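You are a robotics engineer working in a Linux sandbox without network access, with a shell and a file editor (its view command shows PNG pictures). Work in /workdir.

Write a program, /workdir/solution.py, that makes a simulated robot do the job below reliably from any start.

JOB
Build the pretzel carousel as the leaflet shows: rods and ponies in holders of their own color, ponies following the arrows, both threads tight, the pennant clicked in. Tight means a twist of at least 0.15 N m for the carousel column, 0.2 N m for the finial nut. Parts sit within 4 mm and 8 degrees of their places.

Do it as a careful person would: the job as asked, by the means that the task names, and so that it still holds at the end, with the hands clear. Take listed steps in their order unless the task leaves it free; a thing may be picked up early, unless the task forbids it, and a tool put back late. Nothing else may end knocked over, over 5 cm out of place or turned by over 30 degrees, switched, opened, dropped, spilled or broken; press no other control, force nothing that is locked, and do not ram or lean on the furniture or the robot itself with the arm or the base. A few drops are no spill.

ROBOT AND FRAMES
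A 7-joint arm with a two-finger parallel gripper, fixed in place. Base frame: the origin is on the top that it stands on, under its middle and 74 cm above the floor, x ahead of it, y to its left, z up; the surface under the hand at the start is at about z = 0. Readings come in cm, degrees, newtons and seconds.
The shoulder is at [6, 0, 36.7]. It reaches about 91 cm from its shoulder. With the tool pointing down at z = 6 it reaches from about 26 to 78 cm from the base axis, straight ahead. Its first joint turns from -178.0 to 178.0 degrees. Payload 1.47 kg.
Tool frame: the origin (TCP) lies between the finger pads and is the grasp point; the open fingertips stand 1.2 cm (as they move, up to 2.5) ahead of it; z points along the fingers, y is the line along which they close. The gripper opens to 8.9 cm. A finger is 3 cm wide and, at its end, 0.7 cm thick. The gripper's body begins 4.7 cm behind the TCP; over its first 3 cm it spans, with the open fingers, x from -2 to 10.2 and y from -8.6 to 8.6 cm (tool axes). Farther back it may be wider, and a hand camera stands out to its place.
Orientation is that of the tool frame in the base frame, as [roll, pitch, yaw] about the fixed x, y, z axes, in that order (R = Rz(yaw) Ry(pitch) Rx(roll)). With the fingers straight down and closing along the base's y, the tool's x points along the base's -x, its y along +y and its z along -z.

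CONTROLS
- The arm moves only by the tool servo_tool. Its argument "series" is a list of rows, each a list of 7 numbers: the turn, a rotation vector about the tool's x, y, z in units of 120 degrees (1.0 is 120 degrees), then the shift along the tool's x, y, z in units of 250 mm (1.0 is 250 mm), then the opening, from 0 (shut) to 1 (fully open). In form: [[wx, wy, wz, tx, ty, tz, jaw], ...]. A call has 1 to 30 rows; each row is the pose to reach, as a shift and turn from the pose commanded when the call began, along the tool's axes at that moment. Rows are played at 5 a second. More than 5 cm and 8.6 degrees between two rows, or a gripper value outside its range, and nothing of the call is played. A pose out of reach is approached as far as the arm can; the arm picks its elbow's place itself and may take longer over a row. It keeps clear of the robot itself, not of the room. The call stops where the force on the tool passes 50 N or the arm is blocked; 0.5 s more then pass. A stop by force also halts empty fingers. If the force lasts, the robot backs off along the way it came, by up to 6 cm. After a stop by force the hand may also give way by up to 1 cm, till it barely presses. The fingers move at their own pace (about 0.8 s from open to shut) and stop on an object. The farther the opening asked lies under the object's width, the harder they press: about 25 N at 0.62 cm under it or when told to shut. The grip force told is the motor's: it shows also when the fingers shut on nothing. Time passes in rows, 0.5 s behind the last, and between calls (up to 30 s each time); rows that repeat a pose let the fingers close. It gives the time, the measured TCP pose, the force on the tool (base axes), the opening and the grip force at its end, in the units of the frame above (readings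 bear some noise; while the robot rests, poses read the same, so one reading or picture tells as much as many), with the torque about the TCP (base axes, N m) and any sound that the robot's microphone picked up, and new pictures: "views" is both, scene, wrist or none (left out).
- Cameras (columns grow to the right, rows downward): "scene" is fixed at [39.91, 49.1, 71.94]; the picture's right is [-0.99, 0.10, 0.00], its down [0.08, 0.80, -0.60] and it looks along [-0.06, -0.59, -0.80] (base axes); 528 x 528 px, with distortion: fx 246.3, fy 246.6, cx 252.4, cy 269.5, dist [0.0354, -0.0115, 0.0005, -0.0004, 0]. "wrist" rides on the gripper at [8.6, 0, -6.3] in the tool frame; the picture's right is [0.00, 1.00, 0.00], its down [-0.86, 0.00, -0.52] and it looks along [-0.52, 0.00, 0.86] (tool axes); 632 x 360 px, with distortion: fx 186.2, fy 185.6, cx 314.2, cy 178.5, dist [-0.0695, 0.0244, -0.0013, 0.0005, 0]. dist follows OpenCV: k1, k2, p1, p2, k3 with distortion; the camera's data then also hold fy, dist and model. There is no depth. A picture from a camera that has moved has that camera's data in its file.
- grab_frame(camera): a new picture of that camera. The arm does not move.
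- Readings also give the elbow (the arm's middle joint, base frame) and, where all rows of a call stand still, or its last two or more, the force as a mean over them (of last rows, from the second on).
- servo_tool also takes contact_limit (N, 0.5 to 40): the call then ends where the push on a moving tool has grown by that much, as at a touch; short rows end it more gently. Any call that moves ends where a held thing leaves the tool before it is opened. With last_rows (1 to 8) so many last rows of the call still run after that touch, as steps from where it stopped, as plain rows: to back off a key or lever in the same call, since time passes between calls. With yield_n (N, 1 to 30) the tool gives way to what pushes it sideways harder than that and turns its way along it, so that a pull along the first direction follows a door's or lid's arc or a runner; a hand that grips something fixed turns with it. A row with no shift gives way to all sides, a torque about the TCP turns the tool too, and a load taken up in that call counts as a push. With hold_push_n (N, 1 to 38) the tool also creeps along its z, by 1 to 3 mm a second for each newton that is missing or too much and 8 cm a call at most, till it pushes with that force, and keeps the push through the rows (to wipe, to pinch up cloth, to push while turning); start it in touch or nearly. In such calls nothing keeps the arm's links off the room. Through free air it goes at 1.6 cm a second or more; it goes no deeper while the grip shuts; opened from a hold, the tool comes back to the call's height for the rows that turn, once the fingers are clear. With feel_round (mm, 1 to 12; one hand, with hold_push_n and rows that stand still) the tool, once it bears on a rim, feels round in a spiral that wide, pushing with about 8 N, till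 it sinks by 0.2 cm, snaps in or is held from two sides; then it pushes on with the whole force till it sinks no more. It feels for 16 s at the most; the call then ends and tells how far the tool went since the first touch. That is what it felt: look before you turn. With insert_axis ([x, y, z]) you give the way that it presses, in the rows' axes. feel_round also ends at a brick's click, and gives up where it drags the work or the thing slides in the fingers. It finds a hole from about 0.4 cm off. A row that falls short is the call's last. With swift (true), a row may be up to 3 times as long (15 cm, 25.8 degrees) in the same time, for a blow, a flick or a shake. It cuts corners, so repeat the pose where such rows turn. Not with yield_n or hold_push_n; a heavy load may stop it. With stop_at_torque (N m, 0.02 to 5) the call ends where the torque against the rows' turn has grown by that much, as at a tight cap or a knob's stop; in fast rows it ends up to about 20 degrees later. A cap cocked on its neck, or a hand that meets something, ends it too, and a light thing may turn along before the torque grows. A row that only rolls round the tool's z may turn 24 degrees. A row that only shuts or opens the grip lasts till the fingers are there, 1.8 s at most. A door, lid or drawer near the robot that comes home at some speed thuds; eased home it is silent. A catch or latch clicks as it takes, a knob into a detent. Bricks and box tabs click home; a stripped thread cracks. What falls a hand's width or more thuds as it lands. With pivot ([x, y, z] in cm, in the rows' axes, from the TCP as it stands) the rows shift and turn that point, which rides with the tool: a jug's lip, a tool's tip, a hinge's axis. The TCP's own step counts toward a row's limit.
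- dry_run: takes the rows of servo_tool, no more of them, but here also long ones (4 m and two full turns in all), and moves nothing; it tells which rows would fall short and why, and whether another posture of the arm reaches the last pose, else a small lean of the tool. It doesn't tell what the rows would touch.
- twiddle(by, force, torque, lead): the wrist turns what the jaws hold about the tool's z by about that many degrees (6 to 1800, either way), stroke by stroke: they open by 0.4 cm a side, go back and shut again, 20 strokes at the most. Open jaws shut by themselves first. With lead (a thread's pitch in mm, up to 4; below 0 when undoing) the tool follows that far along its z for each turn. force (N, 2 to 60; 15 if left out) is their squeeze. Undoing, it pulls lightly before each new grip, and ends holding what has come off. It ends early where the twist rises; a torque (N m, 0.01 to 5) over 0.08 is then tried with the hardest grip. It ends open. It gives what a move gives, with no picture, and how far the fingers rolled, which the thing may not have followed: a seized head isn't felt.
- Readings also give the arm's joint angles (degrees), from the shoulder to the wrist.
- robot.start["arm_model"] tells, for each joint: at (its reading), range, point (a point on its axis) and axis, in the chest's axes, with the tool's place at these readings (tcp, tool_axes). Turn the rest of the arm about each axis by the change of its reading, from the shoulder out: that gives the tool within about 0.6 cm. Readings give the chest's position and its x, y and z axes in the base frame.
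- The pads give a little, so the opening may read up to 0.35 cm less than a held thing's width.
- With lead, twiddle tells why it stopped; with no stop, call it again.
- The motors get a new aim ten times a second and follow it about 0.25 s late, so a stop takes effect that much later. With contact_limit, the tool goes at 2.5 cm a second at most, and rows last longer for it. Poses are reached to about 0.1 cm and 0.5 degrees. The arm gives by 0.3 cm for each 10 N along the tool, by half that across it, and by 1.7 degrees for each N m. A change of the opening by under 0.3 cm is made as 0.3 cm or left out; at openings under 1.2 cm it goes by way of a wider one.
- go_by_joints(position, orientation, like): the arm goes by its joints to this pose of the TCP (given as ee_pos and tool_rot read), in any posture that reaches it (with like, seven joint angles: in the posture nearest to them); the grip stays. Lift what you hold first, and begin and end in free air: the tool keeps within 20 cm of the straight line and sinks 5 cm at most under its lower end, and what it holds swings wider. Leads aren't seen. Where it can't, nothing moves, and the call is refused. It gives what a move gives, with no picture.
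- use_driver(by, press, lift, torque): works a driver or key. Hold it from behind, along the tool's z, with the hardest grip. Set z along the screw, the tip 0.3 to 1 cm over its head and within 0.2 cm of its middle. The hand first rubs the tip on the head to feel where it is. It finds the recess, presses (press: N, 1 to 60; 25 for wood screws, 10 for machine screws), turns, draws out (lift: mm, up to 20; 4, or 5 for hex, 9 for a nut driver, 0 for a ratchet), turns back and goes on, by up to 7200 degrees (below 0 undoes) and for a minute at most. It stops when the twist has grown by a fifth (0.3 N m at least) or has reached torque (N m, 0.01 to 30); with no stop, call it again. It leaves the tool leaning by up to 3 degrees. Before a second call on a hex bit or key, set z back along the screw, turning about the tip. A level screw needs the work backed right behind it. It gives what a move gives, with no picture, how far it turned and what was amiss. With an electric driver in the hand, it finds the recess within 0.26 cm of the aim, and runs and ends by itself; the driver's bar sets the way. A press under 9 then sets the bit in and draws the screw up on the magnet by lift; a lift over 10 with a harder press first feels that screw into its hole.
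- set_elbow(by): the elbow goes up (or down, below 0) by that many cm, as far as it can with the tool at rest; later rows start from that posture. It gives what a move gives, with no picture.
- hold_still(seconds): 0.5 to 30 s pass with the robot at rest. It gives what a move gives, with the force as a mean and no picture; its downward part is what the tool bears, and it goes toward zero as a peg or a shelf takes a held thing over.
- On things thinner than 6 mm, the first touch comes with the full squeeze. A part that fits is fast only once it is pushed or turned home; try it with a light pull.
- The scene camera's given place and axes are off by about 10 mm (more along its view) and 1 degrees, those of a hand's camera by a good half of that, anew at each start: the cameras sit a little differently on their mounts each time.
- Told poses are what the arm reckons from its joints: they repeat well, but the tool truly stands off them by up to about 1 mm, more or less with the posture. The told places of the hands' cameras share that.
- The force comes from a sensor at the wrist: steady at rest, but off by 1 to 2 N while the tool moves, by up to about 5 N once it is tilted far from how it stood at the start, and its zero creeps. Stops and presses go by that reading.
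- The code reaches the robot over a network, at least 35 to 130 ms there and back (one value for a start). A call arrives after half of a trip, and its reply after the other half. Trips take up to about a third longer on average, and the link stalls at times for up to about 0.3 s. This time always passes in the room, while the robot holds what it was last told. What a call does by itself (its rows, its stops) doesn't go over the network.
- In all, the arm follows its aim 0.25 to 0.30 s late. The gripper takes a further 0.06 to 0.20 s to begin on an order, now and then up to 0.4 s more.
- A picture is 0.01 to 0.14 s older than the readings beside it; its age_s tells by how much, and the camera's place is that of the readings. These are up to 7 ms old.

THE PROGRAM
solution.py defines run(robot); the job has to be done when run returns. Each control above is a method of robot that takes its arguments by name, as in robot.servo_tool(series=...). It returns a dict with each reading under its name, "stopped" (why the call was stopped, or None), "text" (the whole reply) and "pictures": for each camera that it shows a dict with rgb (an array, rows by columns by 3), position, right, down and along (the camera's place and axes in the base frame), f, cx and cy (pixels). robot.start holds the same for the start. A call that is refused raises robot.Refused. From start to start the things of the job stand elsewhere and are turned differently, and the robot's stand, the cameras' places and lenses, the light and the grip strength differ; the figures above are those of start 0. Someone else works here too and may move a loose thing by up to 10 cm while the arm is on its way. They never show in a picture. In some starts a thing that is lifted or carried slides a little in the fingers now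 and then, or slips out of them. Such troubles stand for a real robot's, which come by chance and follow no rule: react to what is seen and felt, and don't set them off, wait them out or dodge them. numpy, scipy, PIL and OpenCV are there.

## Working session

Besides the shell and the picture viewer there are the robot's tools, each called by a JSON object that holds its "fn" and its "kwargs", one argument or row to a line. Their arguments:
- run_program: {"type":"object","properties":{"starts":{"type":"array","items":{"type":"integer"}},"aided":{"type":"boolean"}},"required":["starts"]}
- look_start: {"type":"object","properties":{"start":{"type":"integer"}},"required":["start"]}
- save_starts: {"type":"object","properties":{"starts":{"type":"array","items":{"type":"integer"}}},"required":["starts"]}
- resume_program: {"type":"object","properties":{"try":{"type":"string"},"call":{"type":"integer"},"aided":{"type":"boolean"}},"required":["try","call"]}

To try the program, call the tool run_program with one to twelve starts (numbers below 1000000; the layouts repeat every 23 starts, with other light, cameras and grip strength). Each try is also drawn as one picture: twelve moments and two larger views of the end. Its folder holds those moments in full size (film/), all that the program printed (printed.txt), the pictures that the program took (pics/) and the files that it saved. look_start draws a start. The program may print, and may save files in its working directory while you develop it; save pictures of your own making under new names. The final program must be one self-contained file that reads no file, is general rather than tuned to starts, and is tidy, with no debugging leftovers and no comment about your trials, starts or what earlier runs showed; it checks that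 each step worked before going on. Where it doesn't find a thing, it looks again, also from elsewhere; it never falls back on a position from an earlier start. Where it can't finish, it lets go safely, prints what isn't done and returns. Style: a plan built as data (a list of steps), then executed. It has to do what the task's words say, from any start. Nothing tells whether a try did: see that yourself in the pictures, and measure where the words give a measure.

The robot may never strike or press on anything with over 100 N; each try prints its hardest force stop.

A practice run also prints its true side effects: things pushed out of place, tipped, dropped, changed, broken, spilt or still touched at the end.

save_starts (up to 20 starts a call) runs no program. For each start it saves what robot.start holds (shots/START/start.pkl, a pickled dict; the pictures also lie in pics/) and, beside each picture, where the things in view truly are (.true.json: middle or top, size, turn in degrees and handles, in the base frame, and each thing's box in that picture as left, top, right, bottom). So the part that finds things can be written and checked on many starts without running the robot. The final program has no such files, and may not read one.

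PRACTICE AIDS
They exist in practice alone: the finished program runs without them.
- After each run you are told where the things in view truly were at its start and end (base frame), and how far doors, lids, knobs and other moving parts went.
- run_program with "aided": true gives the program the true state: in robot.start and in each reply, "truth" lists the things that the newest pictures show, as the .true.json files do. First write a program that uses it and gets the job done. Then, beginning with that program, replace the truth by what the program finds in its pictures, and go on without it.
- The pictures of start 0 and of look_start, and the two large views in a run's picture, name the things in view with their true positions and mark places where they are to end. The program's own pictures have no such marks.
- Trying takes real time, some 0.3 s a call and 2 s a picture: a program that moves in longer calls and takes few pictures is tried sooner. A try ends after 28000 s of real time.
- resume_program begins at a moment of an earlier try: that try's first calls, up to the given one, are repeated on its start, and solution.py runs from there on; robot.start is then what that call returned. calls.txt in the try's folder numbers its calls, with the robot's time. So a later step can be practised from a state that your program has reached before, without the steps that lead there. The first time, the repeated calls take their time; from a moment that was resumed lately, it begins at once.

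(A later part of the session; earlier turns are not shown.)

```bash
cd /workdir; cat src/h_search* src/i_motion* src/j_arm* src/k_mover*
```

```text
# ---------------------------------------------------------------- finding things by their colours

CELL = 0.5
BORDER = 70


def colour_spots(things):
    """The things' coloured points that show from above, in groups of one colour (base frame)."""
    spots = collections.defaultdict(list)
    for thing in things:
        cover = bulk(other for other in things if other is not thing)
        for k, (colour, P) in enumerate(thing.shape.spots + thing.marks):
            P = apply(thing.T, P)
            shown = ~cover.hides(thing.T[:3, 3] + 500 * UP, P + 0.3 * UP)
            if shown.any() and colour != "green":
                spots[thing.colour if colour == "own" else colour, thing.name, k].append(P[shown])
    return [(key[0], np.concatenate(P)) for key, P in spots.items()]


def tones_at(P, views, hiders):
    """The tones of those points that the views show."""
    seen = []
    for view in views:
        uv = view.project(P)
        seen.append(sample(view.tone, uv[view.inside(uv) & ~(hiders + view.hand).hides(view.eye, P, 0.1)]))
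    return np.concatenate(seen)


def agreement(colour, P, views, hiders):
    """Mean likeness of points to a colour; the less the views show of them, the nearer to a half."""
    likeness = likenesses(tones_at(P, views, hiders))[colour]
    return (likeness.sum() + 0.25) / (len(likeness) + 0.5)


class Chart:
    """What several views show over the table, as layers of colour at any height."""

    def __init__(self, table, views, hiders):
        self.table, self.views = table, views
        self.places = apply(table.T, grid(*(np.arange(-h, h, CELL) for h in table.half)))
        self.layers = {("inside", 0): np.pad(np.ones(self.places.shape[:2], np.float32), BORDER)}
        self.clear = []
        for view in views:
            rows, columns = view.rgb.shape[:2]
            rays = view.rays(grid(np.arange(2, columns, 4), np.arange(2, rows, 4))[..., :2])
            ends = view.eye + rays * (view.eye[2] / np.maximum(-rays[:, 2:], 0.2))
            hidden = (view.hand + hiders).hides(view.eye, ends, 0.4).reshape(-1, len(range(2, rows, 4))).T
            self.clear.append(cv2.resize(1 - hidden.astype(np.float32), (columns, rows)))

    def layer(self, colour, z):
        if (colour, z) not in self.layers:
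            total, weight = 0.02, 0.1
            for view, clear in zip(self.views, self.clear):
                uv = view.project(self.places + z * UP)
                shown = view.inside(uv) * sample(clear, uv)
                total, weight = total + shown * sample(view.likeness(colour), uv), weight + shown
            self.layers[colour, z] = np.pad((total / weight).astype(np.float32), BORDER, constant_values=0.2)
        return self.layers[colour, z]

    def scores(self, spots, yaw):
        """How well the spots, turned by yaw, fit with their origin at each place on the table."""
        rows, columns = self.places.shape[:2]
        score = 1.0
        for colour, P, floor in spots:
            total = np.zeros((rows, columns), np.float32)
            for (i, j, _), z in zip(np.round(P @ rot("z", yaw).T / CELL).astype(int) + BORDER, np.round(P[:, 2] * 2) / 2):
                total += self.layer(colour, z)[i:i + rows, j:j + columns]
            score = score * (floor + (1.03 - floor) * total / len(P))
        return score ** (1 / len(spots))

    def search(self, thing, rest, taken, near=None):
        """The best (score, pose) for a thing that lies that way off the taken blocks, and any rival turned about."""
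        before, thing.local = thing.local, thing.shape.rests[rest].pose
        spots, blocks = [(colour, P, 0.03) for colour, P in colour_spots(thing.family())], thing.blocks()
        thing.local = before
        around = grid(np.arange(-23, 23, 0.4), np.arange(-23, 23, 0.4)).reshape(-1, 3)
        around = around[np.abs(np.minimum(blocks.nearest(around + 0.4 * UP), blocks.nearest(around + 1.2 * UP)) - 1.2) < 0.2]
        spots.append(("table", around[np.argsort(np.arctan2(around[:, 1], around[:, 0]))][::max(1, len(around) // 28)], 0.28))
        allowed = taken.nearest(self.places.reshape(-1, 3) + 0.8 * UP).reshape(self.places.shape[:2]) > 0.3
        if near is not None:
            allowed &= np.linalg.norm((self.places - near)[..., :2], axis=-1) < 18
        period = 360 if rest != "upright" or thing.marks or thing.guests else 360 / len(thing.shape.turns)
        count = math.ceil(math.radians(period) * max(np.abs(P[:, :2]).max() for _, P, _ in spots) / 0.8)
        found = []
        for yaw in np.arange(count) * period / count:
            score = self.scores(spots, yaw) * allowed
            k = np.unravel_index(np.argmax(score), score.shape)
            found.append((score[k], flat(*self.places[k][:2], yaw_of(self.table.T) + yaw) @ thing.shape.rests[rest].pose))
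        found.sort(key=lambda result: -result[0])
        rivals = [result for result in found if result[0] > 0.75 * found[0][0] and turn_between(result[1], found[0][1]) > 100]
        return found[:1] + rivals[:1]


# ---------------------------------------------------------------- postures and routes

BRANCHES = [(0, 0), (30, 0), (-30, 0), (60, 0), (-60, 0), (85, 0), (-85, 0), (30, 1), (-30, 1), (60, 1), (-60, 1)]
LEAST_SLACK = np.array([8, 8, 8, 3.5, 10, 12, 12])
WRIST_BEND = 145.0
FOLD_MARGIN = 1.8
ARM_MARGIN = 2.5
TRAVEL_MARGIN = 2.2


def padded(balls, margin):
    return balls + (0, 0, 0, margin)


def hand_balls(width, load=np.zeros((0, 4))):
    return np.r_[finger_balls(width), palm_balls(width), load]


class Motion:
    """Finds postures and routes that keep the arm, and the balls that ride on its tool, off given blocks.
    All margins are scaled by 'caution'."""

    def __init__(self, start):
        self.kin, self.caution = Kinematics(start), 1.0
        self.kin.limits[5, 1] = min(self.kin.limits[5, 1], WRIST_BEND)

    def fold(self, Q):
        """How far the forearm and the wrist are from meeting the upper arm."""
        P, upper, outer = arm_centres(self.kin.links(Q)), ARM_LINKS == 1, ARM_LINKS >= 4
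        apart = ARM_BALLS[upper, 3:] + ARM_BALLS[outer, 3] + np.where(ARM_LINKS[outer] == 4, 1.3, 4.3)
        return (np.linalg.norm(P[:, upper, None] - P[:, None, outer], axis=3) - apart).min(axis=(1, 2))

    def within_limits(self, Q):
        return (self.kin.slack(Q) > LEAST_SLACK * self.caution).all(axis=-1) & (self.fold(Q) > FOLD_MARGIN * self.caution)

    def strain(self, Q):
        """Cost of postures: near a limit or a singularity the arm is apt to swing its elbow."""
        tight = np.maximum(0, 1 - np.c_[self.kin.slack(Q) / LEAST_SLACK, self.fold(Q) / FOLD_MARGIN] / 3).sum(axis=-1)
        return (2.5 * tight + np.abs(Q[..., 2]) / 45 + 1.2 * (np.abs(Q[..., 4]) > 100)
                + 1.5 * np.maximum(0, 1 - np.abs(Q[..., 5]) / 20) + 2 * np.maximum(0, 1 - Q[..., 3] / 40))

    def postures(self, goals):
        """For each goal, its postures as (strain, joints), the easiest first."""
        found = [[] for _ in goals]
        for roll, flip in BRANCHES if len(goals) else ():
            Q, ok = self.kin.solve(goals, roll, flip)
            strain = self.strain(Q)
            for k in np.flatnonzero(ok & self.within_limits(Q)):
                found[k].append((strain[k], Q[k]))
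        return [sorted(options, key=lambda option: option[0]) for options in found]

    def spare(self, q, riders, blocks):
        """Room to spare in one posture; below 0 something is too near."""
        links = self.kin.links(q[None])[0]
        arm = np.c_[arm_centres(links), ARM_BALLS[:, 3]]
        riders = moved_balls(links[6] @ self.kin.tool, riders)
        trunk, outer = arm[ARM_LINKS <= 2], np.r_[arm[ARM_LINKS == 5], riders[::3]]
        own = (np.linalg.norm(trunk[:, None, :3] - outer[:, :3], axis=2) - trunk[:, 3:] - outer[:, 3]).min()
        own = min(own - 1.0, self.fold(q[None])[0] - 0.5)
        return min(blocks.gap(padded(arm[ARM_LINKS > 0], ARM_MARGIN * self.caution)), blocks.gap(riders), own)

    def swing(self, a, b):
        """Postures on the way from a to b, close enough to miss nothing between them."""
        n = math.ceil(np.abs(b - a) @ (0.8, 0.8, 0.5, 0.6, 0.35, 0.35, 0.15) / 1.5) + 1
        return np.linspace(a, b, n + 1)

    def route(self, a, b, riders, blocks):
        """Postures to pass on the way from a to b, b included; None where there is no way."""
        riders = padded(riders, TRAVEL_MARGIN - 0.4)
        floors = {0: min(0, self.spare(a, riders, blocks) - 0.2), 1: min(0, self.spare(b, riders, blocks) - 0.2)}
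        nodes = np.array([a, b] + self.vias(a, b, riders, blocks))
        cost = np.linalg.norm((nodes[:, None] - nodes) * (1, 1, 0.6, 0.8, 0.6, 0.6, 0.4), axis=2) + 25
        free = set()
        for _ in range(150):
            _, before = dijkstra(cost, indices=1, return_predecessors=True)
            if before[0] < 0:
                return None
            path = [0]
            while path[-1] != 1:
                path.append(before[path[-1]])
            for i, j in zip(path, path[1:]):
                if (i, j) not in free:
                    Q = self.swing(nodes[i], nodes[j])
                    floor = np.linspace(floors.get(i, 0), floors.get(j, 0), len(Q))
                    order = np.random.default_rng(0).permutation(len(Q))
                    if any(self.spare(Q[k], riders, blocks) < floor[k] for k in order):
                        cost[i, j] = cost[j, i] = np.inf
                        break
                    free.add((i, j))
            else:
                return list(nodes[path[1:]])
        return None

    def vias(self, a, b, riders, blocks):
        """Free postures that a route may use: both ends raised or drawn in, and some scattered between them."""
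        seeds, goals = [], []
        for q in (a, b, (a + b) / 2):
            T = self.kin.forward(q)[0]
            out = (T[:3, 3] - self.kin.shoulder) * (1, 1, 0)
            for rise, pull in itertools.product((6, 13, 22, 32), (0, 0.6)):
                seeds.append(q)
                goals.append(shifted(T, rise * UP + pull * (42 / norm(out) - 1) * out))
        Q, ok = self.kin.refine(seeds, np.array(goals), 25)
        Q = Q[ok]
        if len(Q):
            rng = np.random.default_rng(1)
            mixes = np.where(rng.random((60, 7)) < 0.5, Q[rng.integers(len(Q), size=60)], Q[rng.integers(len(Q), size=60)])
            Q = np.r_[Q, mixes + rng.normal(0, 12, (60, 7))]
        return [q for q in Q[(self.kin.slack(Q) > 3).all(axis=1)] if self.spare(q, riders, blocks) > 0.3]

    def legs(self, a, b):
        """The swing from a to b, cut into legs over which the tool stays near a straight line."""
        P = self.kin.forward(np.linspace(a, b, 9))[:, :3, 3]
        astray = np.linalg.norm(P - np.linspace(P[0], P[-1], 9), axis=1).max()
        if astray < 14 and P[:, 2].min() > min(P[0, 2], P[-1, 2]) - 3:
            return [b]
        return self.legs(a, (a + b) / 2) + self.legs((a + b) / 2, b)

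    def along(self, q, poses):
        """Postures that follow poses from q, as far as the arm can without a jump."""
        Q, ok = self.kin.refine(np.tile(q, (len(poses), 1)), np.array(poses), 25)
        ok &= self.within_limits(Q) & (np.abs(np.diff(np.r_[[q], Q], axis=0)).max(axis=1) < 14)
        return Q[:np.argmin(np.r_[ok, False])]


# ---------------------------------------------------------------- the arm

class Arm:
    """The robot's controls in terms of frames, with the latest readings. It is the host of what it holds."""

    def __init__(self, robot):
        self.robot, self.reading, self.guests, self.clicks, self.arrived = robot, robot.start, [], 0, True
        self.asked, self.asked_width = self.T, min(robot.start["gripper_width"], FULL_OPENING)

    @property
    def T(self):
        return frame(self.reading["ee_pos"], Rotation.from_euler("xyz", self.reading["tool_rot"], degrees=True).as_matrix())

    @property
    def joints(self):
        return np.array(self.reading["joint angles"], float)

    @property
    def width(self):
        return self.reading["gripper_width"]

    def call(self, control, asked=None, **arguments):
        """Uses a control; 'asked' is the pose that it leaves commanded, where that is known."""
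        try:
            self.reading = getattr(self.robot, control)(**arguments)
        except self.robot.Refused as refusal:
            raise Trouble(f"{control} was refused: {refusal}") from refusal
        there = asked is not None and norm((asked - self.T)[:3, 3]) < 0.4 and turn_between(asked, self.T) < 2
        self.arrived = there and not self.reading["stopped"]
        self.asked = asked if self.arrived else self.T
        self.clicks += any(line.startswith("heard") and ("snap" in line or "click" in line)
                           for line in self.reading["text"].splitlines())
        return self.reading

    def play(self, rows, **options):
        """Plays rows of a shift (cm) and a turn (degrees) in the tool's frame; tells whether it got to their end."""
        series = [[*map(float, np.r_[row[3:] / 120, row[:3] / 25]), self.asked_width / FULL_OPENING] for row in rows]
        self.call("servo_tool", self.asked @ twist(rows[-1]), series=series, views="none", **options)
        return self.arrived

    def slide(self, goal, step=3.0, turn=6.0, **options):
        """Moves the tool straight to the goal; tells whether it got there without a stop."""
        for _ in range(6):
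            way = untwist(inv(self.asked) @ goal)
            n = max(1, math.ceil(norm(way[:3]) / step), math.ceil(norm(way[3:]) / turn))
            rows = [way * k / n for k in range(1, min(n, 29) + 1)]
            if not self.play(rows + rows[-1:], **options):
                break
            if n <= 29:
                return True
        return False

    def set_jaws(self, width):
        self.asked_width = min(max(width, 0.0), FULL_OPENING)
        self.play([np.zeros(6)])

    def swing(self, goal, posture):
        self.call("go_by_joints", goal, position=goal[:3, 3].tolist(), like=posture.tolist(),
                  orientation=Rotation.from_matrix(goal[:3, :3]).as_euler("xyz", degrees=True).tolist())

    def picture(self, camera="wrist"):
        return self.robot.grab_frame(camera=camera)["pictures"][camera]


# ---------------------------------------------------------------- travel

CRUISE = 15.0


def lowest(T, balls):
    return (apply(T, balls[:, :3])[:, 2] - balls[:, 3]).min()


class Mover:
    """Takes the hand and its load through free air, over all loose things where it can."""

    def __init__(self, arm, motion, scene):
        self.arm, self.motion, self.scene = arm, motion, scene

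    def riders(self):
        loads = [moved_balls(load.local, load.shape.balls) for load in self.arm.guests]
        return np.concatenate([hand_balls(round(self.arm.width, 1))] + loads)

    def fits(self, posture):
        return self.motion.spare(posture, padded(self.riders(), TRAVEL_MARGIN), self.scene.obstacles()) > 0.3

    def go(self, goal, posture):
        """Tells whether there was a way."""
        here, riders, blocks = self.arm.joints, self.riders(), self.scene.obstacles()
        floor = box(-200, 200, -200, 200, -1, min(CRUISE, lowest(self.arm.T, riders), lowest(goal, riders)) - TRAVEL_MARGIN)
        route = self.motion.route(here, posture, riders, blocks + floor) or self.motion.route(here, posture, riders, blocks)
        if route is None:
            return False
        stops = [q for a, b in zip([here] + route, route) for q in self.motion.legs(a, b)]
        for q in stops[:-1]:
            self.swing(q)
        self.swing(posture, goal)
        return True

    def swing(self, posture, goal=None, halvings=3):
        """Goes to a posture by the joints; where the robot refuses that, in two halves."""
        try:
            self.arm.swing(self.motion.kin.forward(posture)[0] if goal is None else goal, posture)
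        except Trouble:
            if not halvings:
                raise
            self.swing((self.arm.joints + posture) / 2, None, halvings - 1)
            self.swing(posture, goal, halvings - 1)
        if self.arm.reading["stopped"]:
            raise Trouble(f"the arm was stopped on its way: {self.arm.reading['stopped']}")
```

```bash
cd /workdir; cat src/l_eyes* src/m_plan*
```

```text
# ---------------------------------------------------------------- looking and finding

ON_THE_TABLE = (1, 1, 0, 0, 0, 5)
NEARLY_KNOWN = (0.4, 0.4, 0.1, 0, 0, 2)
IN_A_HOLDER = (0.25, 0.25, 0.05, 0.2, 0.2, 1.5)
LEANING = (0.2, 0.2, 0.1, 3, 3, 2)
SPINNING = (0.1, 0.1, 0.05, 0, 0, 4)
IN_THE_FINGERS = (0.05, 0.05, 0.5, 0, 0, 0)
WIDE_SEARCH = (9, 7, 4, 2.5, 1.5)
PONY_HEAD = [(1.3, 0, 4.9), (1.6, 0, 5.3), (2.0, 0, 5.0), (1.0, 0, 4.8)]
ARROW_BARBS = [(0.2, -0.32, 0), (0.2, 0.32, 0), (0.35, -0.25, 0), (0.35, 0.25, 0)]


class Eyes:
    """Takes pictures with the hand's camera and keeps the scene in step with them."""

    def __init__(self, mover):
        self.mover, self.arm, self.motion, self.scene = mover, mover.arm, mover.motion, mover.scene
        self.mount = np.eye(4)

    def look(self):
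        return View(self.arm.picture(), self.mount, hand_blocks(self.arm.width).moved(self.arm.T), bulk(self.arm.guests))

    def views_of(self, target, distance, side=None, lean=-31):
        """A picture of a point from a free place near the wished one, in a list that is empty where there is none."""
        load = bulk(self.arm.guests).moved(inv(self.arm.T))
        aims = [CAMERA_PLACE + distance * (CAMERA_LOOK + (0, aside, 0)) / math.hypot(1, aside) for aside in (0, 0.9, -0.9)]
        aims = aims[1:] if load.hides(CAMERA_PLACE, np.array(aims[:1]), 0.2)[0] else aims[:1]
        choices = list(itertools.product(range(0, 360, 20), (-60, -45, -31, -15, 0, 15), aims))
        goals = [hand_pose(target, s, t) @ frame(-aim) for s, t, aim in choices]
        options = [(0.5 * strain + abs(t - lean) / 15 + norm(q - self.arm.joints) / 80
                    + (0 if side is None else abs(wrap(s - side)) / 15), goal, q)
                   for (s, t, _), goal, postures in zip(choices, goals, self.motion.postures(goals))
                   for strain, q in postures]
        hiders = STAND + bulk(thing for thing in self.scene.others() if thing.shape is LEAFLET)
        free = ((goal, q) for _, goal, q in sorted(options, key=lambda option: option[0])
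                if not hiders.hides(apply(goal, CAMERA_PLACE), target[None])[0] and self.mover.fits(q))
        return [self.look()] if any(self.mover.go(*place) for place in itertools.islice(free, 4)) else []

    def survey(self, columns, rows, distance):
        """Pictures that together cover the table."""
        shoulder = self.motion.kin.shoulder * (1, 1, 0)
        spots = [apply(self.scene.table.T, (x, y, 0)) - shoulder for x in columns for y in rows]
        spots = [shoulder + d * np.clip(norm(d), 28, 68) / norm(d) for d in spots]
        views = []
        while spots:
            spots.sort(key=lambda spot: -norm(spot - self.arm.T[:3, 3]))
            views += self.views_of(spots.pop(), distance)
        return views

    def chart(self, views):
        return Chart(self.scene.table, views, STAND + bulk(t for t in self.scene.others() if t.shape is LEAFLET))

    def find(self, thing, chart, rests, near=None):
        """Puts a thing where the chart's views show it best; tells how convincing that is, from 0 to 1."""
        taken = cylinder(11, 0, 8) + bulk(self.scene.others(thing.family()))
        results = []
        for rest in rests:
            for score, pose in chart.search(thing.put(thing.T), rest, taken, near):
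                fit = Fit(thing.put(pose), self.scene, ON_THE_TABLE)
                adjust([fit], chart.views, WIDE_SEARCH)
                results.append((score * fit.match, min(score, 1.15 * fit.match), thing.T, rest))
        _, conviction, pose, rest = max(results, key=lambda result: result[0])
        thing.put(pose, rest=rest)
        return conviction

    def sees(self, thing, views, spread):
        """Fits a thing to the views; tells whether it is there, or gives None where too little of it would show."""
        before, fit = thing.local, Fit(thing, self.scene, spread)
        adjust([fit], views, (6, 4, 2.5, 1.5))
        there = bool(fit.match > 0.42)
        if thing.colour:
            there &= bool(agreement(thing.colour, apply(thing.T, thing.shape.spots[0][1]), views, fit.hiders) > 0.2)
        if fit.count < 12 or not there:
            thing.local = before
        elif thing.rest in thing.shape.rests and not thing.held:
            thing.local = shifted(thing.local, (before - thing.local)[2, 3] * UP)
        return None if fit.count < 12 else there

    def track(self, thing, views):
        """Keeps a thing's pose in step with the views."""
        if self.sees(thing, views, IN_A_HOLDER if thing.host else NEARLY_KNOWN) is False:
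            raise Missing(thing)

    def sag(self, thing, views):
        """How much lower than thought the held thing seems to hang, or None."""
        with in_thought([thing]):
            height = thing.T[2, 3]
            return height - thing.T[2, 3] if self.sees(thing, views, IN_THE_FINGERS) else None

    def hole_offset(self, seat, views):
        """How far the hole in a seat's guide stands to the side of the seat."""
        if not seat.guide:
            return np.zeros(3)
        self.sees(seat.guide, views, SPINNING)
        return min(apply(seat.guide.T, GUIDE_HOLES) - seat_pose(seat)[:3, 3], key=norm) * (1, 1, 0)

    def locate(self, thing, seats=()):
        """Looks for a thing that is not where it was: in the given seats, near its last place, then anywhere."""
        last, rest, views = thing.T, thing.rest, []
        for turn in (0, 90, None):
            side = heading(last[:3, 3] - self.motion.kin.shoulder) + (turn or 0)
            views += (self.survey((-33, 0, 33), (-15, 15), 46) if turn is None else
                      sum((self.views_of(last[:3, 3] * (1, 1, 0), 36, side + s) for s in (-45, 45)), []))
            for seat, turn_there in seats:
                if self.sees(thing.settle(seat, turn_there), views, IN_A_HOLDER):
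                    return
            rests = [rest] if thing.guests else thing.shape.rests
            if views and self.find(thing.put(last), self.chart(views), rests, None if turn is None else last[:3, 3]) > 0.5:
                return
        thing.put(last, rest=rest)
        raise Trouble(f"the {thing} can't be found")

    def take_stock(self, kit):
        """Finds every thing of the kit, looking again from other places while one is missing."""
        self.arm.slide(shifted(self.arm.T, max(0, TALLEST + 8 - self.arm.T[2, 3]) * UP))
        views = []
        for columns, rows, distance in (((-33, 0, 33), (-15, 15), 46), ((-45, -15, 15, 45), (-25, 0, 25), 50)):
            views += self.survey(columns, rows, distance)
            self.scene.table, self.scene.things, missing = Table(views), [], []
            chart = self.chart(views)
            self.find(kit.base, chart, ["upright"])
            self.mount = adjust([Fit(kit.base, self.scene, ON_THE_TABLE)], views, WIDE_SEARCH, self.mount)
            chart = self.chart(views)
            for thing in kit.loose:
                if self.find(thing, chart, [thing.rest]) < 0.5:
                    missing.append(thing)
                    continue
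                self.scene.things += thing.family()
                chart = self.chart(views) if thing is kit.leaflet else chart
            if not missing:
                break
        if set(missing) - {kit.peg_block}:
            raise Trouble("not found: " + ", ".join(map(str, missing)))
        self.scene.explored = True
        return views

    def study(self, kit, views):
        """Looks closely at the holders, so as to settle the camera's mount, all colours and all directions."""
        shoulder, close = self.motion.kin.shoulder, []
        for turn in (0, 40):
            wishes = [(kit.base, (0, 0, BASE_TOP), 26, heading(kit.base.T[:3, 3] - shoulder) + s, -10) for s in (-120, -40, 40, 120)]
            wishes += [(kit.tray, (0, 0, 4), 27, yaw_of(kit.tray.T) + s, 10) for s in (-90, 90)]
            wishes += [(kit.rack, (0, 11.8, 4), 20, yaw_of(kit.rack.T) + 90, 0)]
            for thing, point, distance, side, lean in wishes:
                close += self.views_of(apply(thing.T, point), distance, side + turn, lean)
            self.mount = adjust([Fit(thing, self.scene, ON_THE_TABLE) for thing in (kit.base, kit.guide, kit.canopy)],
                                views + close, (4, 2.5, 1.5, 1.5), self.mount)
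            adjust([Fit(thing, self.scene, ON_THE_TABLE) for thing in self.scene.things if not thing.host], views + close)
            if self.read_colours(kit, views + close) & self.read_directions(kit, close):
                return
        raise Trouble("the colours or directions of the parts can't be made out")

    def read_colours(self, kit, views):
        """Names the colours of parts and holders; tells whether there is a holder for each part."""
        def colour_of(thing, P, colours):
            hiders = STAND + bulk(self.scene.others([thing]))
            return max(colours, key=lambda colour: agreement(colour, apply(thing.T, P), views, hiders))

        for part, colours in [(rod, ROD_COLOURS) for rod in kit.rods] + [(pony, PONY_COLOURS) for pony in kit.ponies]:
            part.colour = colour_of(part, part.shape.spots[0][1], colours)
        rims = [(apply(T, CUP_RIM), ROD_COLOURS) for T in CUPS] + [(apply(T, SLOT_RIM), PONY_COLOURS) for T in SLOTS]
        kit.base.marks = [(colour_of(kit.base, P, colours), P) for P, colours in rims]
        return sorted(part.colour for part in kit.rods + kit.ponies) == sorted(colour for colour, _ in kit.base.marks)

    def read_directions(self, kit, views):
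        """Makes out which way the arrows, the ponies and the pennant point; tells whether all of it was plain."""
        half_turn = flat(0, 0, 180)
        lightness = [tones_at(np.concatenate([apply(kit.base.T @ T @ turn, ARROW_BARBS) for T in ARROWS]), views, STAND)[:, 2]
                     for turn in (np.eye(4), half_turn)]
        margins = [np.mean(lightness[0]) - np.mean(lightness[1])]
        kit.ride = 0 if margins[0] > 0 else 180
        for pony in kit.ponies:
            hiders = STAND + bulk(self.scene.others([pony]))
            ahead, behind = (agreement(pony.colour, apply(T, PONY_HEAD), views, hiders) for T in (pony.T, pony.T @ half_turn))
            pony.local = pony.local if ahead > behind else pony.local @ half_turn
            margins.append(ahead - behind)
        pennant = kit.pennant
        hiders = STAND + bulk(self.scene.others([pennant, kit.rack]))
        flags = {yaw: agreement("green", apply(seat_pose(pennant.seat, yaw) @ PENNANT_SAG, pennant.shape.spots[0][1]), views, hiders)
                 for yaw in range(0, 360, 10)}
        yaw = max(flags, key=flags.get)
        pennant.local = pennant.seat.pose @ flat(0, 0, yaw) @ PENNANT_SAG
        return min(np.abs(margins)) > 0.08


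# ---------------------------------------------------------------- choosing grips

# 'path' runs from the tool's pose at the thing by way of the gate, where the load is free, into the open.
Stance = collections.namedtuple("Stance", "path posture turn")
Move = collections.namedtuple("Move", "cost grip seat stances")

# Costs: of a move that needs no second thought, of a new grip, of shifting the base, of a step that can't be done.
EASY, REGRIP, SHIFT, NO_WAY = 8.0, 4.0, 3.0, 100.0


class Stances:
    """The ways to hold a thing at one place, by grip and turn. They are worked out only as far as they matter."""

    def __init__(self, planner, thing, grips, seat=None, near=None):
        self.motion, self.thing = planner.motion, thing
        self.blocks = planner.scene.obstacles(thing.family())
        self.lift = (seat or thing.seat or Seat(None, None)).lift
        self.spins = bool(seat and seat.spins)
        places = [(turn, seat_pose(seat, turn)) for turn in seat.turns] if seat else [(0, thing.T)]
        known, self.ways = {}, []
        self.index = np.zeros((len(grips), len(places)), int)
        for (i, grip), (j, (turn, T)) in itertools.product(enumerate(grips), enumerate(places)):
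            key = (grip.opening, *np.round((T @ grip.pose)[:3].ravel() + 1e-4, 2))
            if key not in known:
                known[key] = len(self.ways)
                self.ways.append((grip, T))
            self.index[i, j] = known[key]
        self.turns = [turn for turn, _ in places]
        tools = [T @ grip.pose for grip, T in self.ways]
        self.postures = [sorted(((strain + planner.mistrust(tool) + (0 if near is None else norm(q - near) / 150), q)
                                 for strain, q in options), key=lambda option: option[0])
                         for tool, options in zip(tools, self.motion.postures(tools))]
        self.cost = np.array([options[0][0] if options else np.inf for options in self.postures])
        self.cramp, self.paths = {}, {}

    def work_out(self, k):
        """Takes way k one stage further; tells whether it was already worked out in full."""
        if k in self.paths:
            return True
        if k not in self.cramp:
            self.cramp[k] = self.crampedness(*self.ways[k])
        else:
            path = self.way_out(*self.ways[k], self.postures[k][0][1])
            if path:
                self.paths[k] = path
            else:
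                del self.postures[k][0]
        self.cost[k] = self.postures[k][0][0] + self.cramp[k] if self.postures[k] else np.inf
        return False

    def crampedness(self, grip, T):
        tool, own = T @ grip.pose, self.thing.shape.blocks.moved(T)
        fingers = moved_balls(tool, np.r_[finger_balls(grip.opening), finger_balls(grip.width)])
        palm = np.r_[palm_balls(grip.opening), palm_balls(grip.width)]
        finger_gap, palm_gap = self.blocks.gap(fingers), self.blocks.gap(moved_balls(tool, palm))
        if self.spins:
            palm_gap = min(self.blocks.gap(moved_balls(tool @ flat(0, 0, turn), palm)) for turn in range(0, 360, 20)) - 0.6
        palm_gap = min(palm_gap, own.gap(moved_balls(tool, palm)) + 0.2)
        if finger_gap < 0.1 or palm_gap < 0.4 * self.motion.caution:
            return np.inf
        return 2 * max(0, 1 - finger_gap / 0.6) + 2 * max(0, 1 - palm_gap / 1.5)

    def way_out(self, grip, T, q):
        """The path and its last posture, if it is free both for the open hand and for the loaded one."""
        tool = T @ grip.pose
        load = moved_balls(inv(grip.pose), self.thing.shape.balls)
        empty, shut, loaded = hand_balls(grip.opening), hand_balls(grip.width), hand_balls(grip.width, load)
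        around = self.blocks + self.thing.shape.blocks.moved(T)
        rise = [shifted(tool, h * UP) for h in np.linspace(0, self.lift, math.ceil(self.lift / 1.2) + 1)]
        outward = (tool[:3, 3] - self.motion.kin.shoulder) * (1, 1, 0)
        handier = outward / norm(outward) * np.sign(45 - norm(outward))

        def free(posture, riders, margin):
            return (self.motion.spare(posture, padded(empty, margin), around) > 0
                    and self.motion.spare(posture, padded(riders, margin), self.blocks) > 0)

        for direction in (UP, -tool[:3, 2], 0.8 * UP + 0.6 * handier, 0.6 * UP + 0.8 * handier):
            poses = rise + [shifted(rise[-1], s * direction) for s in np.arange(1.2, 20, 1.2)]
            passed = []
            for k, (pose, posture) in enumerate(zip(poses, self.motion.along(q, poses))):
                if not free(posture, loaded if k >= len(rise) else shut, 0.05):
                    break
                passed.append((pose, posture))
                if lowest(pose, loaded) > CRUISE and k >= len(rise) and free(posture, loaded, TRAVEL_MARGIN):
                    break
            if len(passed) < len(rise):
                return None
            for pose, posture in passed[:len(rise) - 1:-1]:
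                if free(posture, loaded, TRAVEL_MARGIN):
                    return [tool, rise[-1], pose], posture
        return None

    def best(self):
        """For each grip, its cheapest way so far."""
        return self.index[np.arange(len(self.index)), self.cost[self.index].argmin(axis=1)]

    def stance(self, i, k):
        return Stance(*self.paths[k], self.turns[list(self.index[i]).index(k)])


def cheapest(grips, seat, *places):
    """The cheapest grip that serves at all the places, or None."""
    while grips:
        ways = [place.best() for place in places]
        total = np.array([grip.cost for grip in grips]) + sum(place.cost[k] for place, k in zip(places, ways))
        i = int(np.argmin(total))
        if not np.isfinite(total[i]):
            break
        if all(place.work_out(k[i]) for place, k in zip(places, ways)):
            return Move(total[i], grips[i], seat, [place.stance(i, k[i]) for place, k in zip(places, ways)])
    return None


@contextlib.contextmanager
def in_thought(things):
    """Lets things be moved in the scene, and puts them back afterwards."""
    before = [(thing.local, thing.host, thing.rest, thing.seat) for thing in things]
    try:
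        yield
    finally:
        for thing, state in zip(things, before):
            thing.put(*state)


def grips_for(thing, rest, seat):
    """The grips on a thing that lies that way; where it is to be spun, only those along its axis."""
    return [grip for grip in thing.shape.rests[rest].grips if grip.pose[2, 2] < -0.999 or not seat.spins]


class Planner:
    """Chooses how to take a thing to its seat, if need be by way of another place."""

    def __init__(self, motion, scene):
        self.motion, self.scene, self.failed = motion, scene, []

    def mistrust(self, tool):
        """Extra cost for a tool pose like one that has led to trouble."""
        return 2 * sum(norm((tool - other)[:3, 3]) < 2 and turn_between(tool, other) < 12 for other in self.failed) ** 2

    def hold(self, thing, grips, seat=None, near=None):
        """How to hold a thing at a seat, or where it is."""
        return cheapest(grips, seat, Stances(self, thing, grips, seat, near))

    def transfer(self, thing, seat, near=None):
        grips = grips_for(thing, thing.rest, seat)
        return cheapest(grips, seat, Stances(self, thing, grips, near=near), Stances(self, thing, grips, seat))

    def stopovers(self, thing, rest):
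        """Seats where a thing can be put down for a new grip; each way round counts as one where that matters."""
        if rest != "upright" or not thing.berths:
            return list(itertools.islice(self.scene.spots(thing, self.motion.kin.shoulder, rest), 4))
        free = [seat for seat in thing.berths if not any(norm(other.T[:3, 3] - seat_pose(seat)[:3, 3]) < 1
                                                         for other in self.scene.others([thing, seat.host]))]
        free.sort(key=lambda seat: abs(norm((seat_pose(seat)[:3, 3] - self.motion.kin.shoulder)[:2]) - 45))
        return free if len(thing.shape.turns) > 1 else [seat._replace(turns=(t,)) for seat in free for t in seat.turns]

    def next_move(self, thing, seat, near=None, stops=2):
        """The first move toward the seat, with a cost for the whole way; None if there is no way."""
        best = self.transfer(thing, seat, near)
        if stops and not best and not (self.hold(thing, grips_for(thing, "upright", seat), seat)
                                       and self.hold(thing, thing.shape.rests[thing.rest].grips)):
            return None
        for rest in ["upright", thing.rest][:min(stops, 1 + (thing.rest != "upright"))]:
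            for stopover in self.stopovers(thing, rest):
                if best and best.cost < (EASY if best.seat is seat else EASY + REGRIP):
                    return best
                first = self.transfer(thing, stopover, near)
                if not first:
                    continue
                with in_thought([thing]):
                    second = self.next_move(thing.settle(stopover, first.stances[1].turn), seat, stops=rest != "upright")
                if second and (not best or max(first.cost, second.cost) + REGRIP < best.cost):
                    best = first._replace(cost=max(first.cost, second.cost) + REGRIP)
        return best

    def put_down(self, thing, grip, seat, near):
        """How to bring a thing that is already in the hand to the seat, or else to any other place."""
        seats = [seat] * (grip.pose[2, 2] < -0.998 or not seat.spins)
        seats += [stopover for rest in dict.fromkeys(["upright", thing.rest]) for stopover in self.stopovers(thing, rest)]
        return next(filter(None, (self.hold(thing, [grip], place, near) for place in seats)), None)

    def toil(self, plan, seats_only=False, enough=np.inf):
        """How much harder than easy the plan would be, as the scene stands."""
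        total = 0.0
        with in_thought([step.thing for step in plan]):
            for _, _, thing, seat in plan:
                if total < enough and not seats_only:
                    move = self.next_move(thing, seat)
                    total += max(0, move.cost - EASY - REGRIP * (move.seat is not seat)) if move else NO_WAY
                elif total < enough and (seat.spins or thing.shape is PONY):
                    move = self.hold(thing, grips_for(thing, "upright", seat), seat)
                    total += max(0, move.cost - EASY / 2) if move else NO_WAY
                thing.settle(seat, seat.turns[0])
        return total

    def better_site(self, base, plan):
        """A seat for the base at which the plan is much easier than where it stands, or None."""
        least = self.toil(plan, seats_only=True) - SHIFT
        sites = [Seat(None, base.T)] + list(itertools.islice(self.scene.spots(base, self.motion.kin.shoulder), 14))
        ranked = []
        for site, turn in itertools.product(sites, (0, 20, -20)):
            if least > 0 and sum(cost < 1 for cost, _ in ranked) < 3:
                with in_thought([base]):
                    base.settle(site, turn)
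                    ranked.append((self.toil(plan, True, least), site._replace(turns=(turn,))))
        ranked = [site for cost, site in sorted(ranked, key=lambda rank: int(rank[0])) if cost < least]
        best, least = None, self.toil(plan) - SHIFT if ranked else 0
        for site in ranked[:4]:
            if least > 0 and self.transfer(base, site):
                with in_thought([base]):
                    base.settle(site, site.turns[0])
                    cost = self.toil(plan, enough=least)
                if cost < least:
                    best, least = site, cost - SHIFT
        return best
```

```bash
cd /workdir; cat src/n_hands* src/p_kit* src/q_job*; cat devrun.py lg.py
```

```text
# ---------------------------------------------------------------- taking and putting

TOUCH = 3.0
BUMP = 7.0


class Hands:
    """Takes things and puts them in their seats, by sight and by touch."""

    def __init__(self, eyes, planner):
        self.eyes, self.planner, self.mover, self.arm = eyes, planner, eyes.mover, eyes.arm
        self.grip, self.sag, self.last_aim, self.way_back = None, None, np.eye(4), []

    def come_down(self, stance, aim):
        """Follows a stance's path down to its gate, toward the tool pose that aim() makes out; gives that pose."""
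        tool, gate, clear = stance.path
        self.last_aim = tool
        if not self.mover.go(clear, stance.posture):
            raise NoWay("there is no free way")
        lift, out = (gate - tool)[:3, 3], (clear - gate)[:3, 3]
        self.way_back = [clear[:3, 3]]
        for offset in (lift + out * np.clip((3.5 - lift[2]) / norm(out), 0, 1), lift):
            goal = aim()
            if norm((goal - tool)[:3, 3]) > 1.2 or turn_between(goal, tool) > 9:
                raise Trouble("things don't stand as planned")
            if not self.arm.slide(shifted(goal, offset), contact_limit=BUMP):
                raise Trouble("something is in the way")
        self.way_back.insert(0, goal[:3, 3] + lift)
        return goal

    def withdraw(self):
        """Goes back the way the hand came; where the arm is in its own way, with the elbow set anew."""
        while self.way_back:
            goal = frame(self.way_back.pop(0), self.arm.asked[:3, :3])
            for rise in (6, -12, None):
                if self.arm.slide(goal, 1.2) or self.arm.reading["stopped"] or not rise:
                    break
                with contextlib.suppress(Trouble):
                    self.arm.call("set_elbow", self.arm.asked, by=rise)

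    def enclose(self, thing, grip, stance):
        """Brings the open fingers round a thing."""
        def aim():
            self.eyes.track(thing, [self.eyes.look()])
            return thing.T @ grip.pose

        self.arm.set_jaws(grip.opening)
        goal = self.come_down(stance, aim)
        if not self.arm.slide(goal, 0.4, contact_limit=TOUCH + 1) and norm((self.arm.T - goal)[:3, 3]) > 0.25:
            raise Trouble(f"the fingers don't get round the {thing}")
        self.grip = grip

    def holds(self):
        return abs(self.arm.width - self.grip.width) < 0.45 and self.arm.reading["gripper_force"] > 3

    def shut(self, thing):
        self.arm.set_jaws(self.grip.width - thing.shape.squeeze)
        if not self.holds():
            raise Missing(thing)

    def take(self, thing, grip, stance):
        self.enclose(thing, grip, stance)
        self.shut(thing)
        off = untwist(inv(self.arm.T) @ thing.T @ grip.pose) * (1, 0, 1, 0, 1, 0)
        thing.put(twist(off) @ inv(grip.pose) @ flat(0, 0, grip.swivel), self.arm, thing.rest, thing.seat)
        self.sag = self.eyes.sag(thing, [self.eyes.look()]) or 0.0
        self.withdraw()
        self.check_hold(thing)

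    def check_hold(self, thing, views=()):
        """Makes sure that a thing is still held, and notes how far it has slid in the fingers."""
        if not self.holds():
            raise Missing(thing)
        sag = self.eyes.sag(thing, views) if views else None
        if sag is not None and abs(sag - self.sag) > 0.3:
            thing.local = inv(self.arm.T) @ shifted(thing.T, (self.sag - sag) * UP)

    def lower(self, thing, seat, stance):
        """Lets the held thing down till it bears in the seat; gives its turn there."""
        turn = min(seat.turns, key=lambda turn: turn_between(seat_pose(seat, turn) @ inv(thing.local), stance.path[0]))

        def aim():
            views = [self.eyes.look()]
            self.check_hold(thing, views)
            if seat.host and seat.host.shape is BASE:
                self.eyes.track(seat.host, views)
            return shifted(seat_pose(seat, turn) @ inv(thing.local), self.eyes.hole_offset(seat, views))

        if seat.host and thing.shape in (GUIDE, CANOPY):
            self.eyes.track(seat.host, self.eyes.views_of(seat.host.T[:3, 3], 38, lean=0))
        self.come_down(stance, aim)
        goal = seat_pose(seat, turn) @ inv(thing.local)
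        for push, step in [(TOUCH, 0.25), (TOUCH + 2, 0.1)] + [(None, None)] * 3 * bool(seat.host):
            if push:
                self.arm.slide(shifted(goal, -0.6 * seat.depth * UP), step, contact_limit=push)
            else:
                self.arm.play([np.zeros(6)] * 3, hold_push_n=5, feel_round=4, insert_axis=(-self.arm.T[2, :3]).tolist())
            self.check_hold(thing)
            if (self.arm.T - goal)[2, 3] < seat.depth / 2:
                break
        if abs((self.arm.T - goal)[2, 3]) > seat.depth / 2:
            raise Trouble(f"the {thing} doesn't go in")
        return turn

    def let_go(self, thing, seat, turn):
        thing.settle(seat, turn)
        self.arm.set_jaws(self.grip.opening)
        self.withdraw()

    def bring(self, thing, seat):
        """Takes a thing to its seat, by way of other places where it needs a new grip. Ends with it still held."""
        for _ in range(4):
            if thing.held:
                move = self.planner.put_down(thing, self.grip._replace(pose=inv(thing.local)), seat, self.arm.joints)
            else:
                move = self.planner.next_move(thing, seat, self.arm.joints)
            if not move:
                break
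            if not thing.held:
                self.take(thing, move.grip, move.stances[0])
            turn = self.lower(thing, move.seat, move.stances[-1])
            if move.seat is seat:
                return turn
            self.let_go(thing, move.seat, turn)
        raise NoWay(f"no grip serves for the {thing}")

    def press(self, force, most, done=lambda: False):
        """Pushes straight down, bit by bit, till done, or till the force or the longest way is reached."""
        start, zero = self.arm.T, self.arm.reading["contact_force"][2]
        step = np.r_[-0.1 * start[2, :3], np.zeros(3)]
        for _ in range(25):
            if done() or self.arm.reading["contact_force"][2] - zero > force or (start - self.arm.T)[2, 3] > most:
                break
            self.arm.play([step, step])

    def wrench(self, thing, enough):
        """Turns the enclosed thing clockwise about its axis till the twist is enough; gives the twist that was felt."""
        def twist_now():
            lever = (self.arm.T - thing.T)[:3, 3] / 100
            return self.arm.reading["torque"][2] + np.cross(lever, self.arm.reading["contact_force"])[2]

        zero, felt = twist_now(), [0.0, 0.0]
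        self.shut(thing)
        axis, start = frame(thing.T[:3, 3]), shifted(self.arm.T, -0.1 * UP)
        for angle in range(3, 37, 3):
            self.arm.slide(axis @ flat(0, 0, -angle) @ inv(axis) @ start, turn=1.6)
            felt.append(twist_now() - zero)
            if sorted(felt)[-2] > enough:
                break
        self.arm.set_jaws(self.grip.opening)
        self.arm.slide(shifted(start, 0.1 * UP))
        return sorted(felt)[-2]


# ---------------------------------------------------------------- the kit and the plan

# Steps of one stage may be taken in any order; 'skill' is the method of Job that carries a step out.
Step = collections.namedtuple("Step", "stage skill thing seat")


class Kit:
    """The things of the job, each in its holder. 'ride' is 0 where the arrows run counter-clockwise, else 180."""

    def __init__(self):
        self.base, self.column, self.guide = Thing("base", BASE), Thing("column", COLUMN), Thing("rod guide", GUIDE)
        self.canopy, self.nut = Thing("canopy", CANOPY), Thing("finial nut", NUT)
        self.rack, self.tray = Thing("rod rack", RACK), Thing("pony tray", TRAY)
        self.leaflet, self.peg_block = Thing("leaflet", LEAFLET), Thing("peg block", PEG_BLOCK)
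        sockets = [Seat(self.rack, T, ROUND, 2.6, 1.8) for T in SOCKETS]
        stalls = [Seat(self.tray, T, (0, 180), 1.6, 1.1) for T in STALLS]
        self.rods = [Thing("rod", ROD, "candy", sockets).settle(seat) for seat in sockets]
        self.ponies = [Thing("pony", PONY, "paint", stalls).settle(seat) for seat in stalls]
        socket = Seat(self.rack, PENNANT_SOCKET, ROUND, 1.8, 1.0)
        self.pennant = Thing("pennant", PENNANT, None, [socket]).settle(socket)
        self.loose = [self.base, self.leaflet, self.canopy, self.rack, self.tray, self.guide, self.peg_block,
                      self.column, self.nut]
        self.ride = 0


def make_plan(kit, shoulder):
    """The leaflet's steps. Rods and ponies go to holders of their own colour, those at a handy distance first."""
    def on_column(height, lift, depth, turns=ROUND, spins=False):
        return Seat(kit.base, flat(0, 0, 0, height), turns, lift, depth, spins)

    def matched(parts, holders):
        for part in sorted(parts, key=lambda part: abs(norm((part.T[:3, 3] - shoulder)[:2]) - 45)):
            yield part, holders.pop([colour for colour, _ in holders].index(part.colour))[1]

    colours = [colour for colour, _ in kit.base.marks]
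    cups = [(colour, Seat(kit.base, T, ROUND, 9.3, 1.6, guide=kit.guide)) for colour, T in zip(colours[:6], CUPS)]
    slots = [(colour, Seat(kit.base, T, (kit.ride,), 2.0, 1.1)) for colour, T in zip(colours[6:], SLOTS)]
    return ([Step(2, "screw_on", kit.column, on_column(3.1, 1.8, 0.8, spins=True)),
             Step(3, "seat", kit.guide, on_column(10.4, 10.3, 1.2, GUIDE.turns))]
            + [Step(4, "seat", rod, seat) for rod, seat in matched(kit.rods, cups)]
            + [Step(5, "seat", pony, seat) for pony, seat in matched(kit.ponies, slots)]
            + [Step(6, "seat", kit.canopy, on_column(13.0, 7.7, 1.2)),
               Step(7, "screw_on", kit.nut, on_column(19.65, 1.0, 0.8, spins=True)),
               Step(8, "click_in", kit.pennant, on_column(20.6, 1.8, 0.9))])


# ---------------------------------------------------------------- the job

THREAD_PITCH = 1.35
TRIES = 6

# For each thread: how far it goes down (cm), the twist at which spinning ends, the one asked for and the one aimed at.
Thread = collections.namedtuple("Thread", "travel snug tight firm")
THREADS = {COLUMN: Thread(0.5, 0.12, 0.15, 0.21), NUT: Thread(0.85, 0.25, 0.2, 0.25)}


class Job:
    """Carries out the plan step by step, checks each step and mends what it can."""

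    def __init__(self, robot):
        self.arm, self.kit, self.motion = Arm(robot), Kit(), Motion(robot.start)
        self.scene = Scene(Table([View(picture) for picture in robot.start["pictures"].values()]))
        self.eyes, self.planner = Eyes(Mover(self.arm, self.motion, self.scene)), Planner(self.motion, self.scene)
        self.hands = Hands(self.eyes, self.planner)

    def prepare(self):
        """Looks the kit over and gives the plan; the base is first shifted where the hand can't get all round it."""
        self.eyes.study(self.kit, self.eyes.take_stock(self.kit))
        plan = make_plan(self.kit, self.motion.kin.shoulder)
        self.motion.caution = 1.3
        site = self.planner.better_site(self.kit.base, plan)
        return [Step(1, "seat", self.kit.base, site)] * bool(site) + plan

    def confirm(self, thing):
        with in_thought([thing] * bool(thing.host)):
            if self.eyes.sees(thing, [self.eyes.look()], LEANING if thing.host else NEARLY_KNOWN) is False:
                raise Missing(thing)

    def seat(self, thing, seat):
        if thing.held or thing.seat is not seat:
            self.hands.let_go(thing, seat, self.hands.bring(thing, seat))
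        self.confirm(thing)

    def enclose(self, thing, grips):
        move = self.planner.hold(thing, grips, near=self.arm.joints)
        if not move:
            raise NoWay(f"the {thing} can't be reached")
        self.hands.enclose(thing, move.grip, move.stances[0])

    def screw_on(self, thing, seat):
        thread, grips = THREADS[thing.shape], thing.shape.rests["upright"].grips
        if thing.held or thing.seat is not seat:
            thing.settle(seat, self.hands.bring(thing, seat))
        else:
            self.enclose(thing, grips_for(thing, "upright", seat))
        start = self.arm.T
        if not any(self.arm.call("twiddle", by=1800, torque=thread.snug, lead=THREAD_PITCH)["stopped"] for _ in range(5)):
            raise Trouble(f"the thread of the {thing} doesn't take")
        drift = (self.arm.T - start)[:3, 3] * (1, 1, 0)
        seat.host.local, thing.local = shifted(seat.host.T, drift), shifted(seat.pose, -thread.travel * UP)
        self.hands.way_back = [p + drift for p in self.hands.way_back]
        self.arm.set_jaws(self.hands.grip.opening)
        widest = max(grip.width for grip in grips)
        if self.hands.grip.width < widest:
            self.hands.withdraw()
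            self.enclose(thing, [grip for grip in grips if grip.width == widest])
        else:
            self.arm.slide(frame(self.arm.T[:3, 3], start[:3, :3]))
        felt = self.hands.wrench(thing, thread.firm)
        self.hands.withdraw()
        self.confirm(thing)
        if felt < thread.tight + 0.01:
            raise Trouble(f"the {thing} took a twist of only {felt:.2f} N m")

    def click_in(self, thing, seat):
        def clicked():
            return self.arm.clicks > before

        before = self.arm.clicks
        if thing.held or thing.seat is not seat:
            turn = self.hands.bring(thing, seat)
            self.hands.press(12, 0.6, clicked)
            self.hands.let_go(thing, seat, turn)
        if not clicked():
            self.enclose(thing, PENNANT_PUSHES)
            self.hands.press(38, 1.5, clicked)
            self.hands.withdraw()
        self.confirm(thing)
        if not clicked():
            raise Trouble(f"the {thing} didn't click")

    def recover(self, step, trouble):
        """Gets the hand free and finds again what has gone astray."""
        thing, lost = step.thing, getattr(trouble, "thing", None)
        if thing.held and not self.hands.holds():
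            lost = thing.put(thing.T, None, thing.rest, thing.seat)
        if isinstance(trouble, NoWay):
            self.motion.caution = 0.5
        if not lost:
            self.planner.failed.append(self.hands.last_aim)
        if not thing.held and self.hands.grip and self.arm.asked_width < self.hands.grip.width:
            self.arm.set_jaws(self.hands.grip.opening)
        self.hands.withdraw()
        if lost:
            seats = [(seat, turn) for seat in (lost.seat, step.seat) if seat and seat.host and lost is thing for turn in seat.turns[:2]]
            if lost.host and not self.eyes.sees(lost.root(), [self.eyes.look()], NEARLY_KNOWN):
                self.eyes.locate(lost.root())
            self.eyes.locate(lost, seats)

    def carry_out(self, step):
        self.motion.caution, self.planner.failed = 1.0, []
        for _ in range(TRIES):
            try:
                getattr(self, step.skill)(step.thing, step.seat)
                print(f"step {step.stage}: the {step.thing} is in place")
                return
            except Trouble as trouble:
                print(f"step {step.stage}: {trouble}")
                self.recover(step, trouble)
        raise Trouble(f"step {step.stage} failed for the {step.thing}")


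def run(robot):
    job = Job(robot)
    try:
        for step in job.prepare():
            job.carry_out(step)
    except Trouble as trouble:
        print("not done:", trouble)
# development: runs lib's job with logging of calls and fits
import sys; sys.path.insert(0,'/workdir')
import lib, dev, pickle, numpy as np, builtins, traceback, time, resource
from lib import *
SH={k:v for k,v in vars(lib).items() if isinstance(v,Shape)}
class Pk(pickle.Pickler):
    def persistent_id(s,o):
        if isinstance(o,Shape): return [k for k,v in SH.items() if v is o][0]
        if isinstance(o,dev.Spy): return 'robot'
def save(o,path): Pk(open(path,'wb')).dump(o)
def load(path,robot=None):
    class Up(pickle.Unpickler):
        def persistent_load(s,k): return robot if k=='robot' else SH[k]
    return Up(open(path,'rb')).load()
def main(robot,resume=None):
    pickle.dump(dict(robot.start),open('start.pkl','wb'))
    r=dev.Spy(robot); P=dev.P; t0=time.time()
    def pr(*a):
        P('##',*a,'[%.0fs]'%(time.time()-t0)); builtins.print(*a)
    lib.print=pr
    adj=lib.adjust
    def adjust(fits,views,*a,**k):
        B=[f.thing.T for f in fits]; out=adj(fits,views,*a,**k)
        if len(fits)==1 and getattr(r,'busy',0):
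            f=fits[0]; t=f.thing; D=inv(f.about)@t.T@inv(B[0])@f.about; e=''
            c=[x for x in (r.truth or []) if x['name'].split()[-1]==t.name.split()[-1]]
            if c:
                mid=apply(t.T,(t.shape.balls[:,:3].min(0)+t.shape.balls[:,:3].max(0))/2*(0,0,1)); x=min(c,key=lambda x:norm(mid-x['centre']))
                e='| err %s z0 %.1f/%.1f tilt %s'%(np.round(mid-x['centre'],2)[:2],t.T[2,3],x['foot_top_z'][0],x['tilt'])
                if t.shape in(BASE,GUIDE,PONY): e+=' dyaw %.1f'%wrap(yaw_of(t.T)-x['yaw'],60)
            P('   fit',t,'HELD' if t.held else '','n%d m%.2f'%(f.count,f.match),np.round(D[:3,3],2),np.round(Rotation.from_matrix(D[:3,:3]).as_rotvec(degrees=True),1),e)
        return out
    lib.adjust=adjust
    prep=Job.prepare
    def prepare(s):
        if resume:
            j,plan,k=load(resume,r); s.__dict__.update(j.__dict__); s.arm.reading=robot.start; r.calls=int(resume.split('job')[-1].split('.')[0]); plan=plan[k:]
        else: plan=prep(s)
        r.busy=1; r.job=s; r.plan=plan; pr('prepared',len(plan)); return plan
    Job.prepare=prepare
    co=Job.carry_out
    def carry_out(s,step):
        save((s,r.plan,[x is step for x in r.plan].index(True)),'job%04d.pkl'%r.calls); return co(s,step)
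    Job.carry_out=carry_out
    if resume: Job.__init__=lambda s,robot:None
    call=Arm.call
    def call2(s,control,asked=None,**k):
        out=call(s,control,asked,**k)
        if asked is not None and not out['stopped']: r.errs.append((control,len(k.get('series',[])),untwist(inv(asked)@s.T),(s.T-asked)[:3,3]))
        return out
    Arm.call=call2; r.errs=[]
    look=Eyes.look
    def look2(s):
        v=look(s)
        rd=s.arm.reading; s.arm.reading={k:x for k,x in rd.items() if k not in('pictures','truth')}
        save(s,'s%03d.pkl'%(r.n-1)); s.arm.reading=rd; return v
    Eyes.look=look2
    try: lib.run(r)
    except Exception: P(traceback.format_exc()); raise
    finally: pickle.dump(r.errs,open('errs.pkl','wb')); P('## end real %.0fs cpu %.0fs mem %d'%(time.time()-t0,time.process_time(),resource.getrusage(0).ru_maxrss/1024))
import sys,re,glob
d=sorted(glob.glob('/workdir/runs/%s_start%s'%tuple(sys.argv[1].split(':'))))[0]
L=open(d+'/log.txt').read().split('\n'); a=int(sys.argv[2]); b=int(sys.argv[3]); on=False
for l in L:
    m=re.match(r'(\d+) ',l)
    if m: on=a<=int(m.group(1))<=b
    if on:
        l=re.sub(r"\{'contact_limit': ([\d.]+)\}",r'c\1',l); l=re.sub(r' t [\d.]+','',l); l=l.replace(', ',',').replace('servo ','')
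        if 'v' not in sys.argv[4:]: l=re.sub(r' T \[.*?\]','',l)
        if 'q' not in sys.argv[4:]: l=re.sub(r' q \[.*?\]| dq3 -?0','',l)
        if 'mean force' in l: l=re.sub(r"'mean force: \[.*?\]',?",'',l)
        if l.strip() not in('','[]'): print(re.sub(' +',' ',l)[:230])
```

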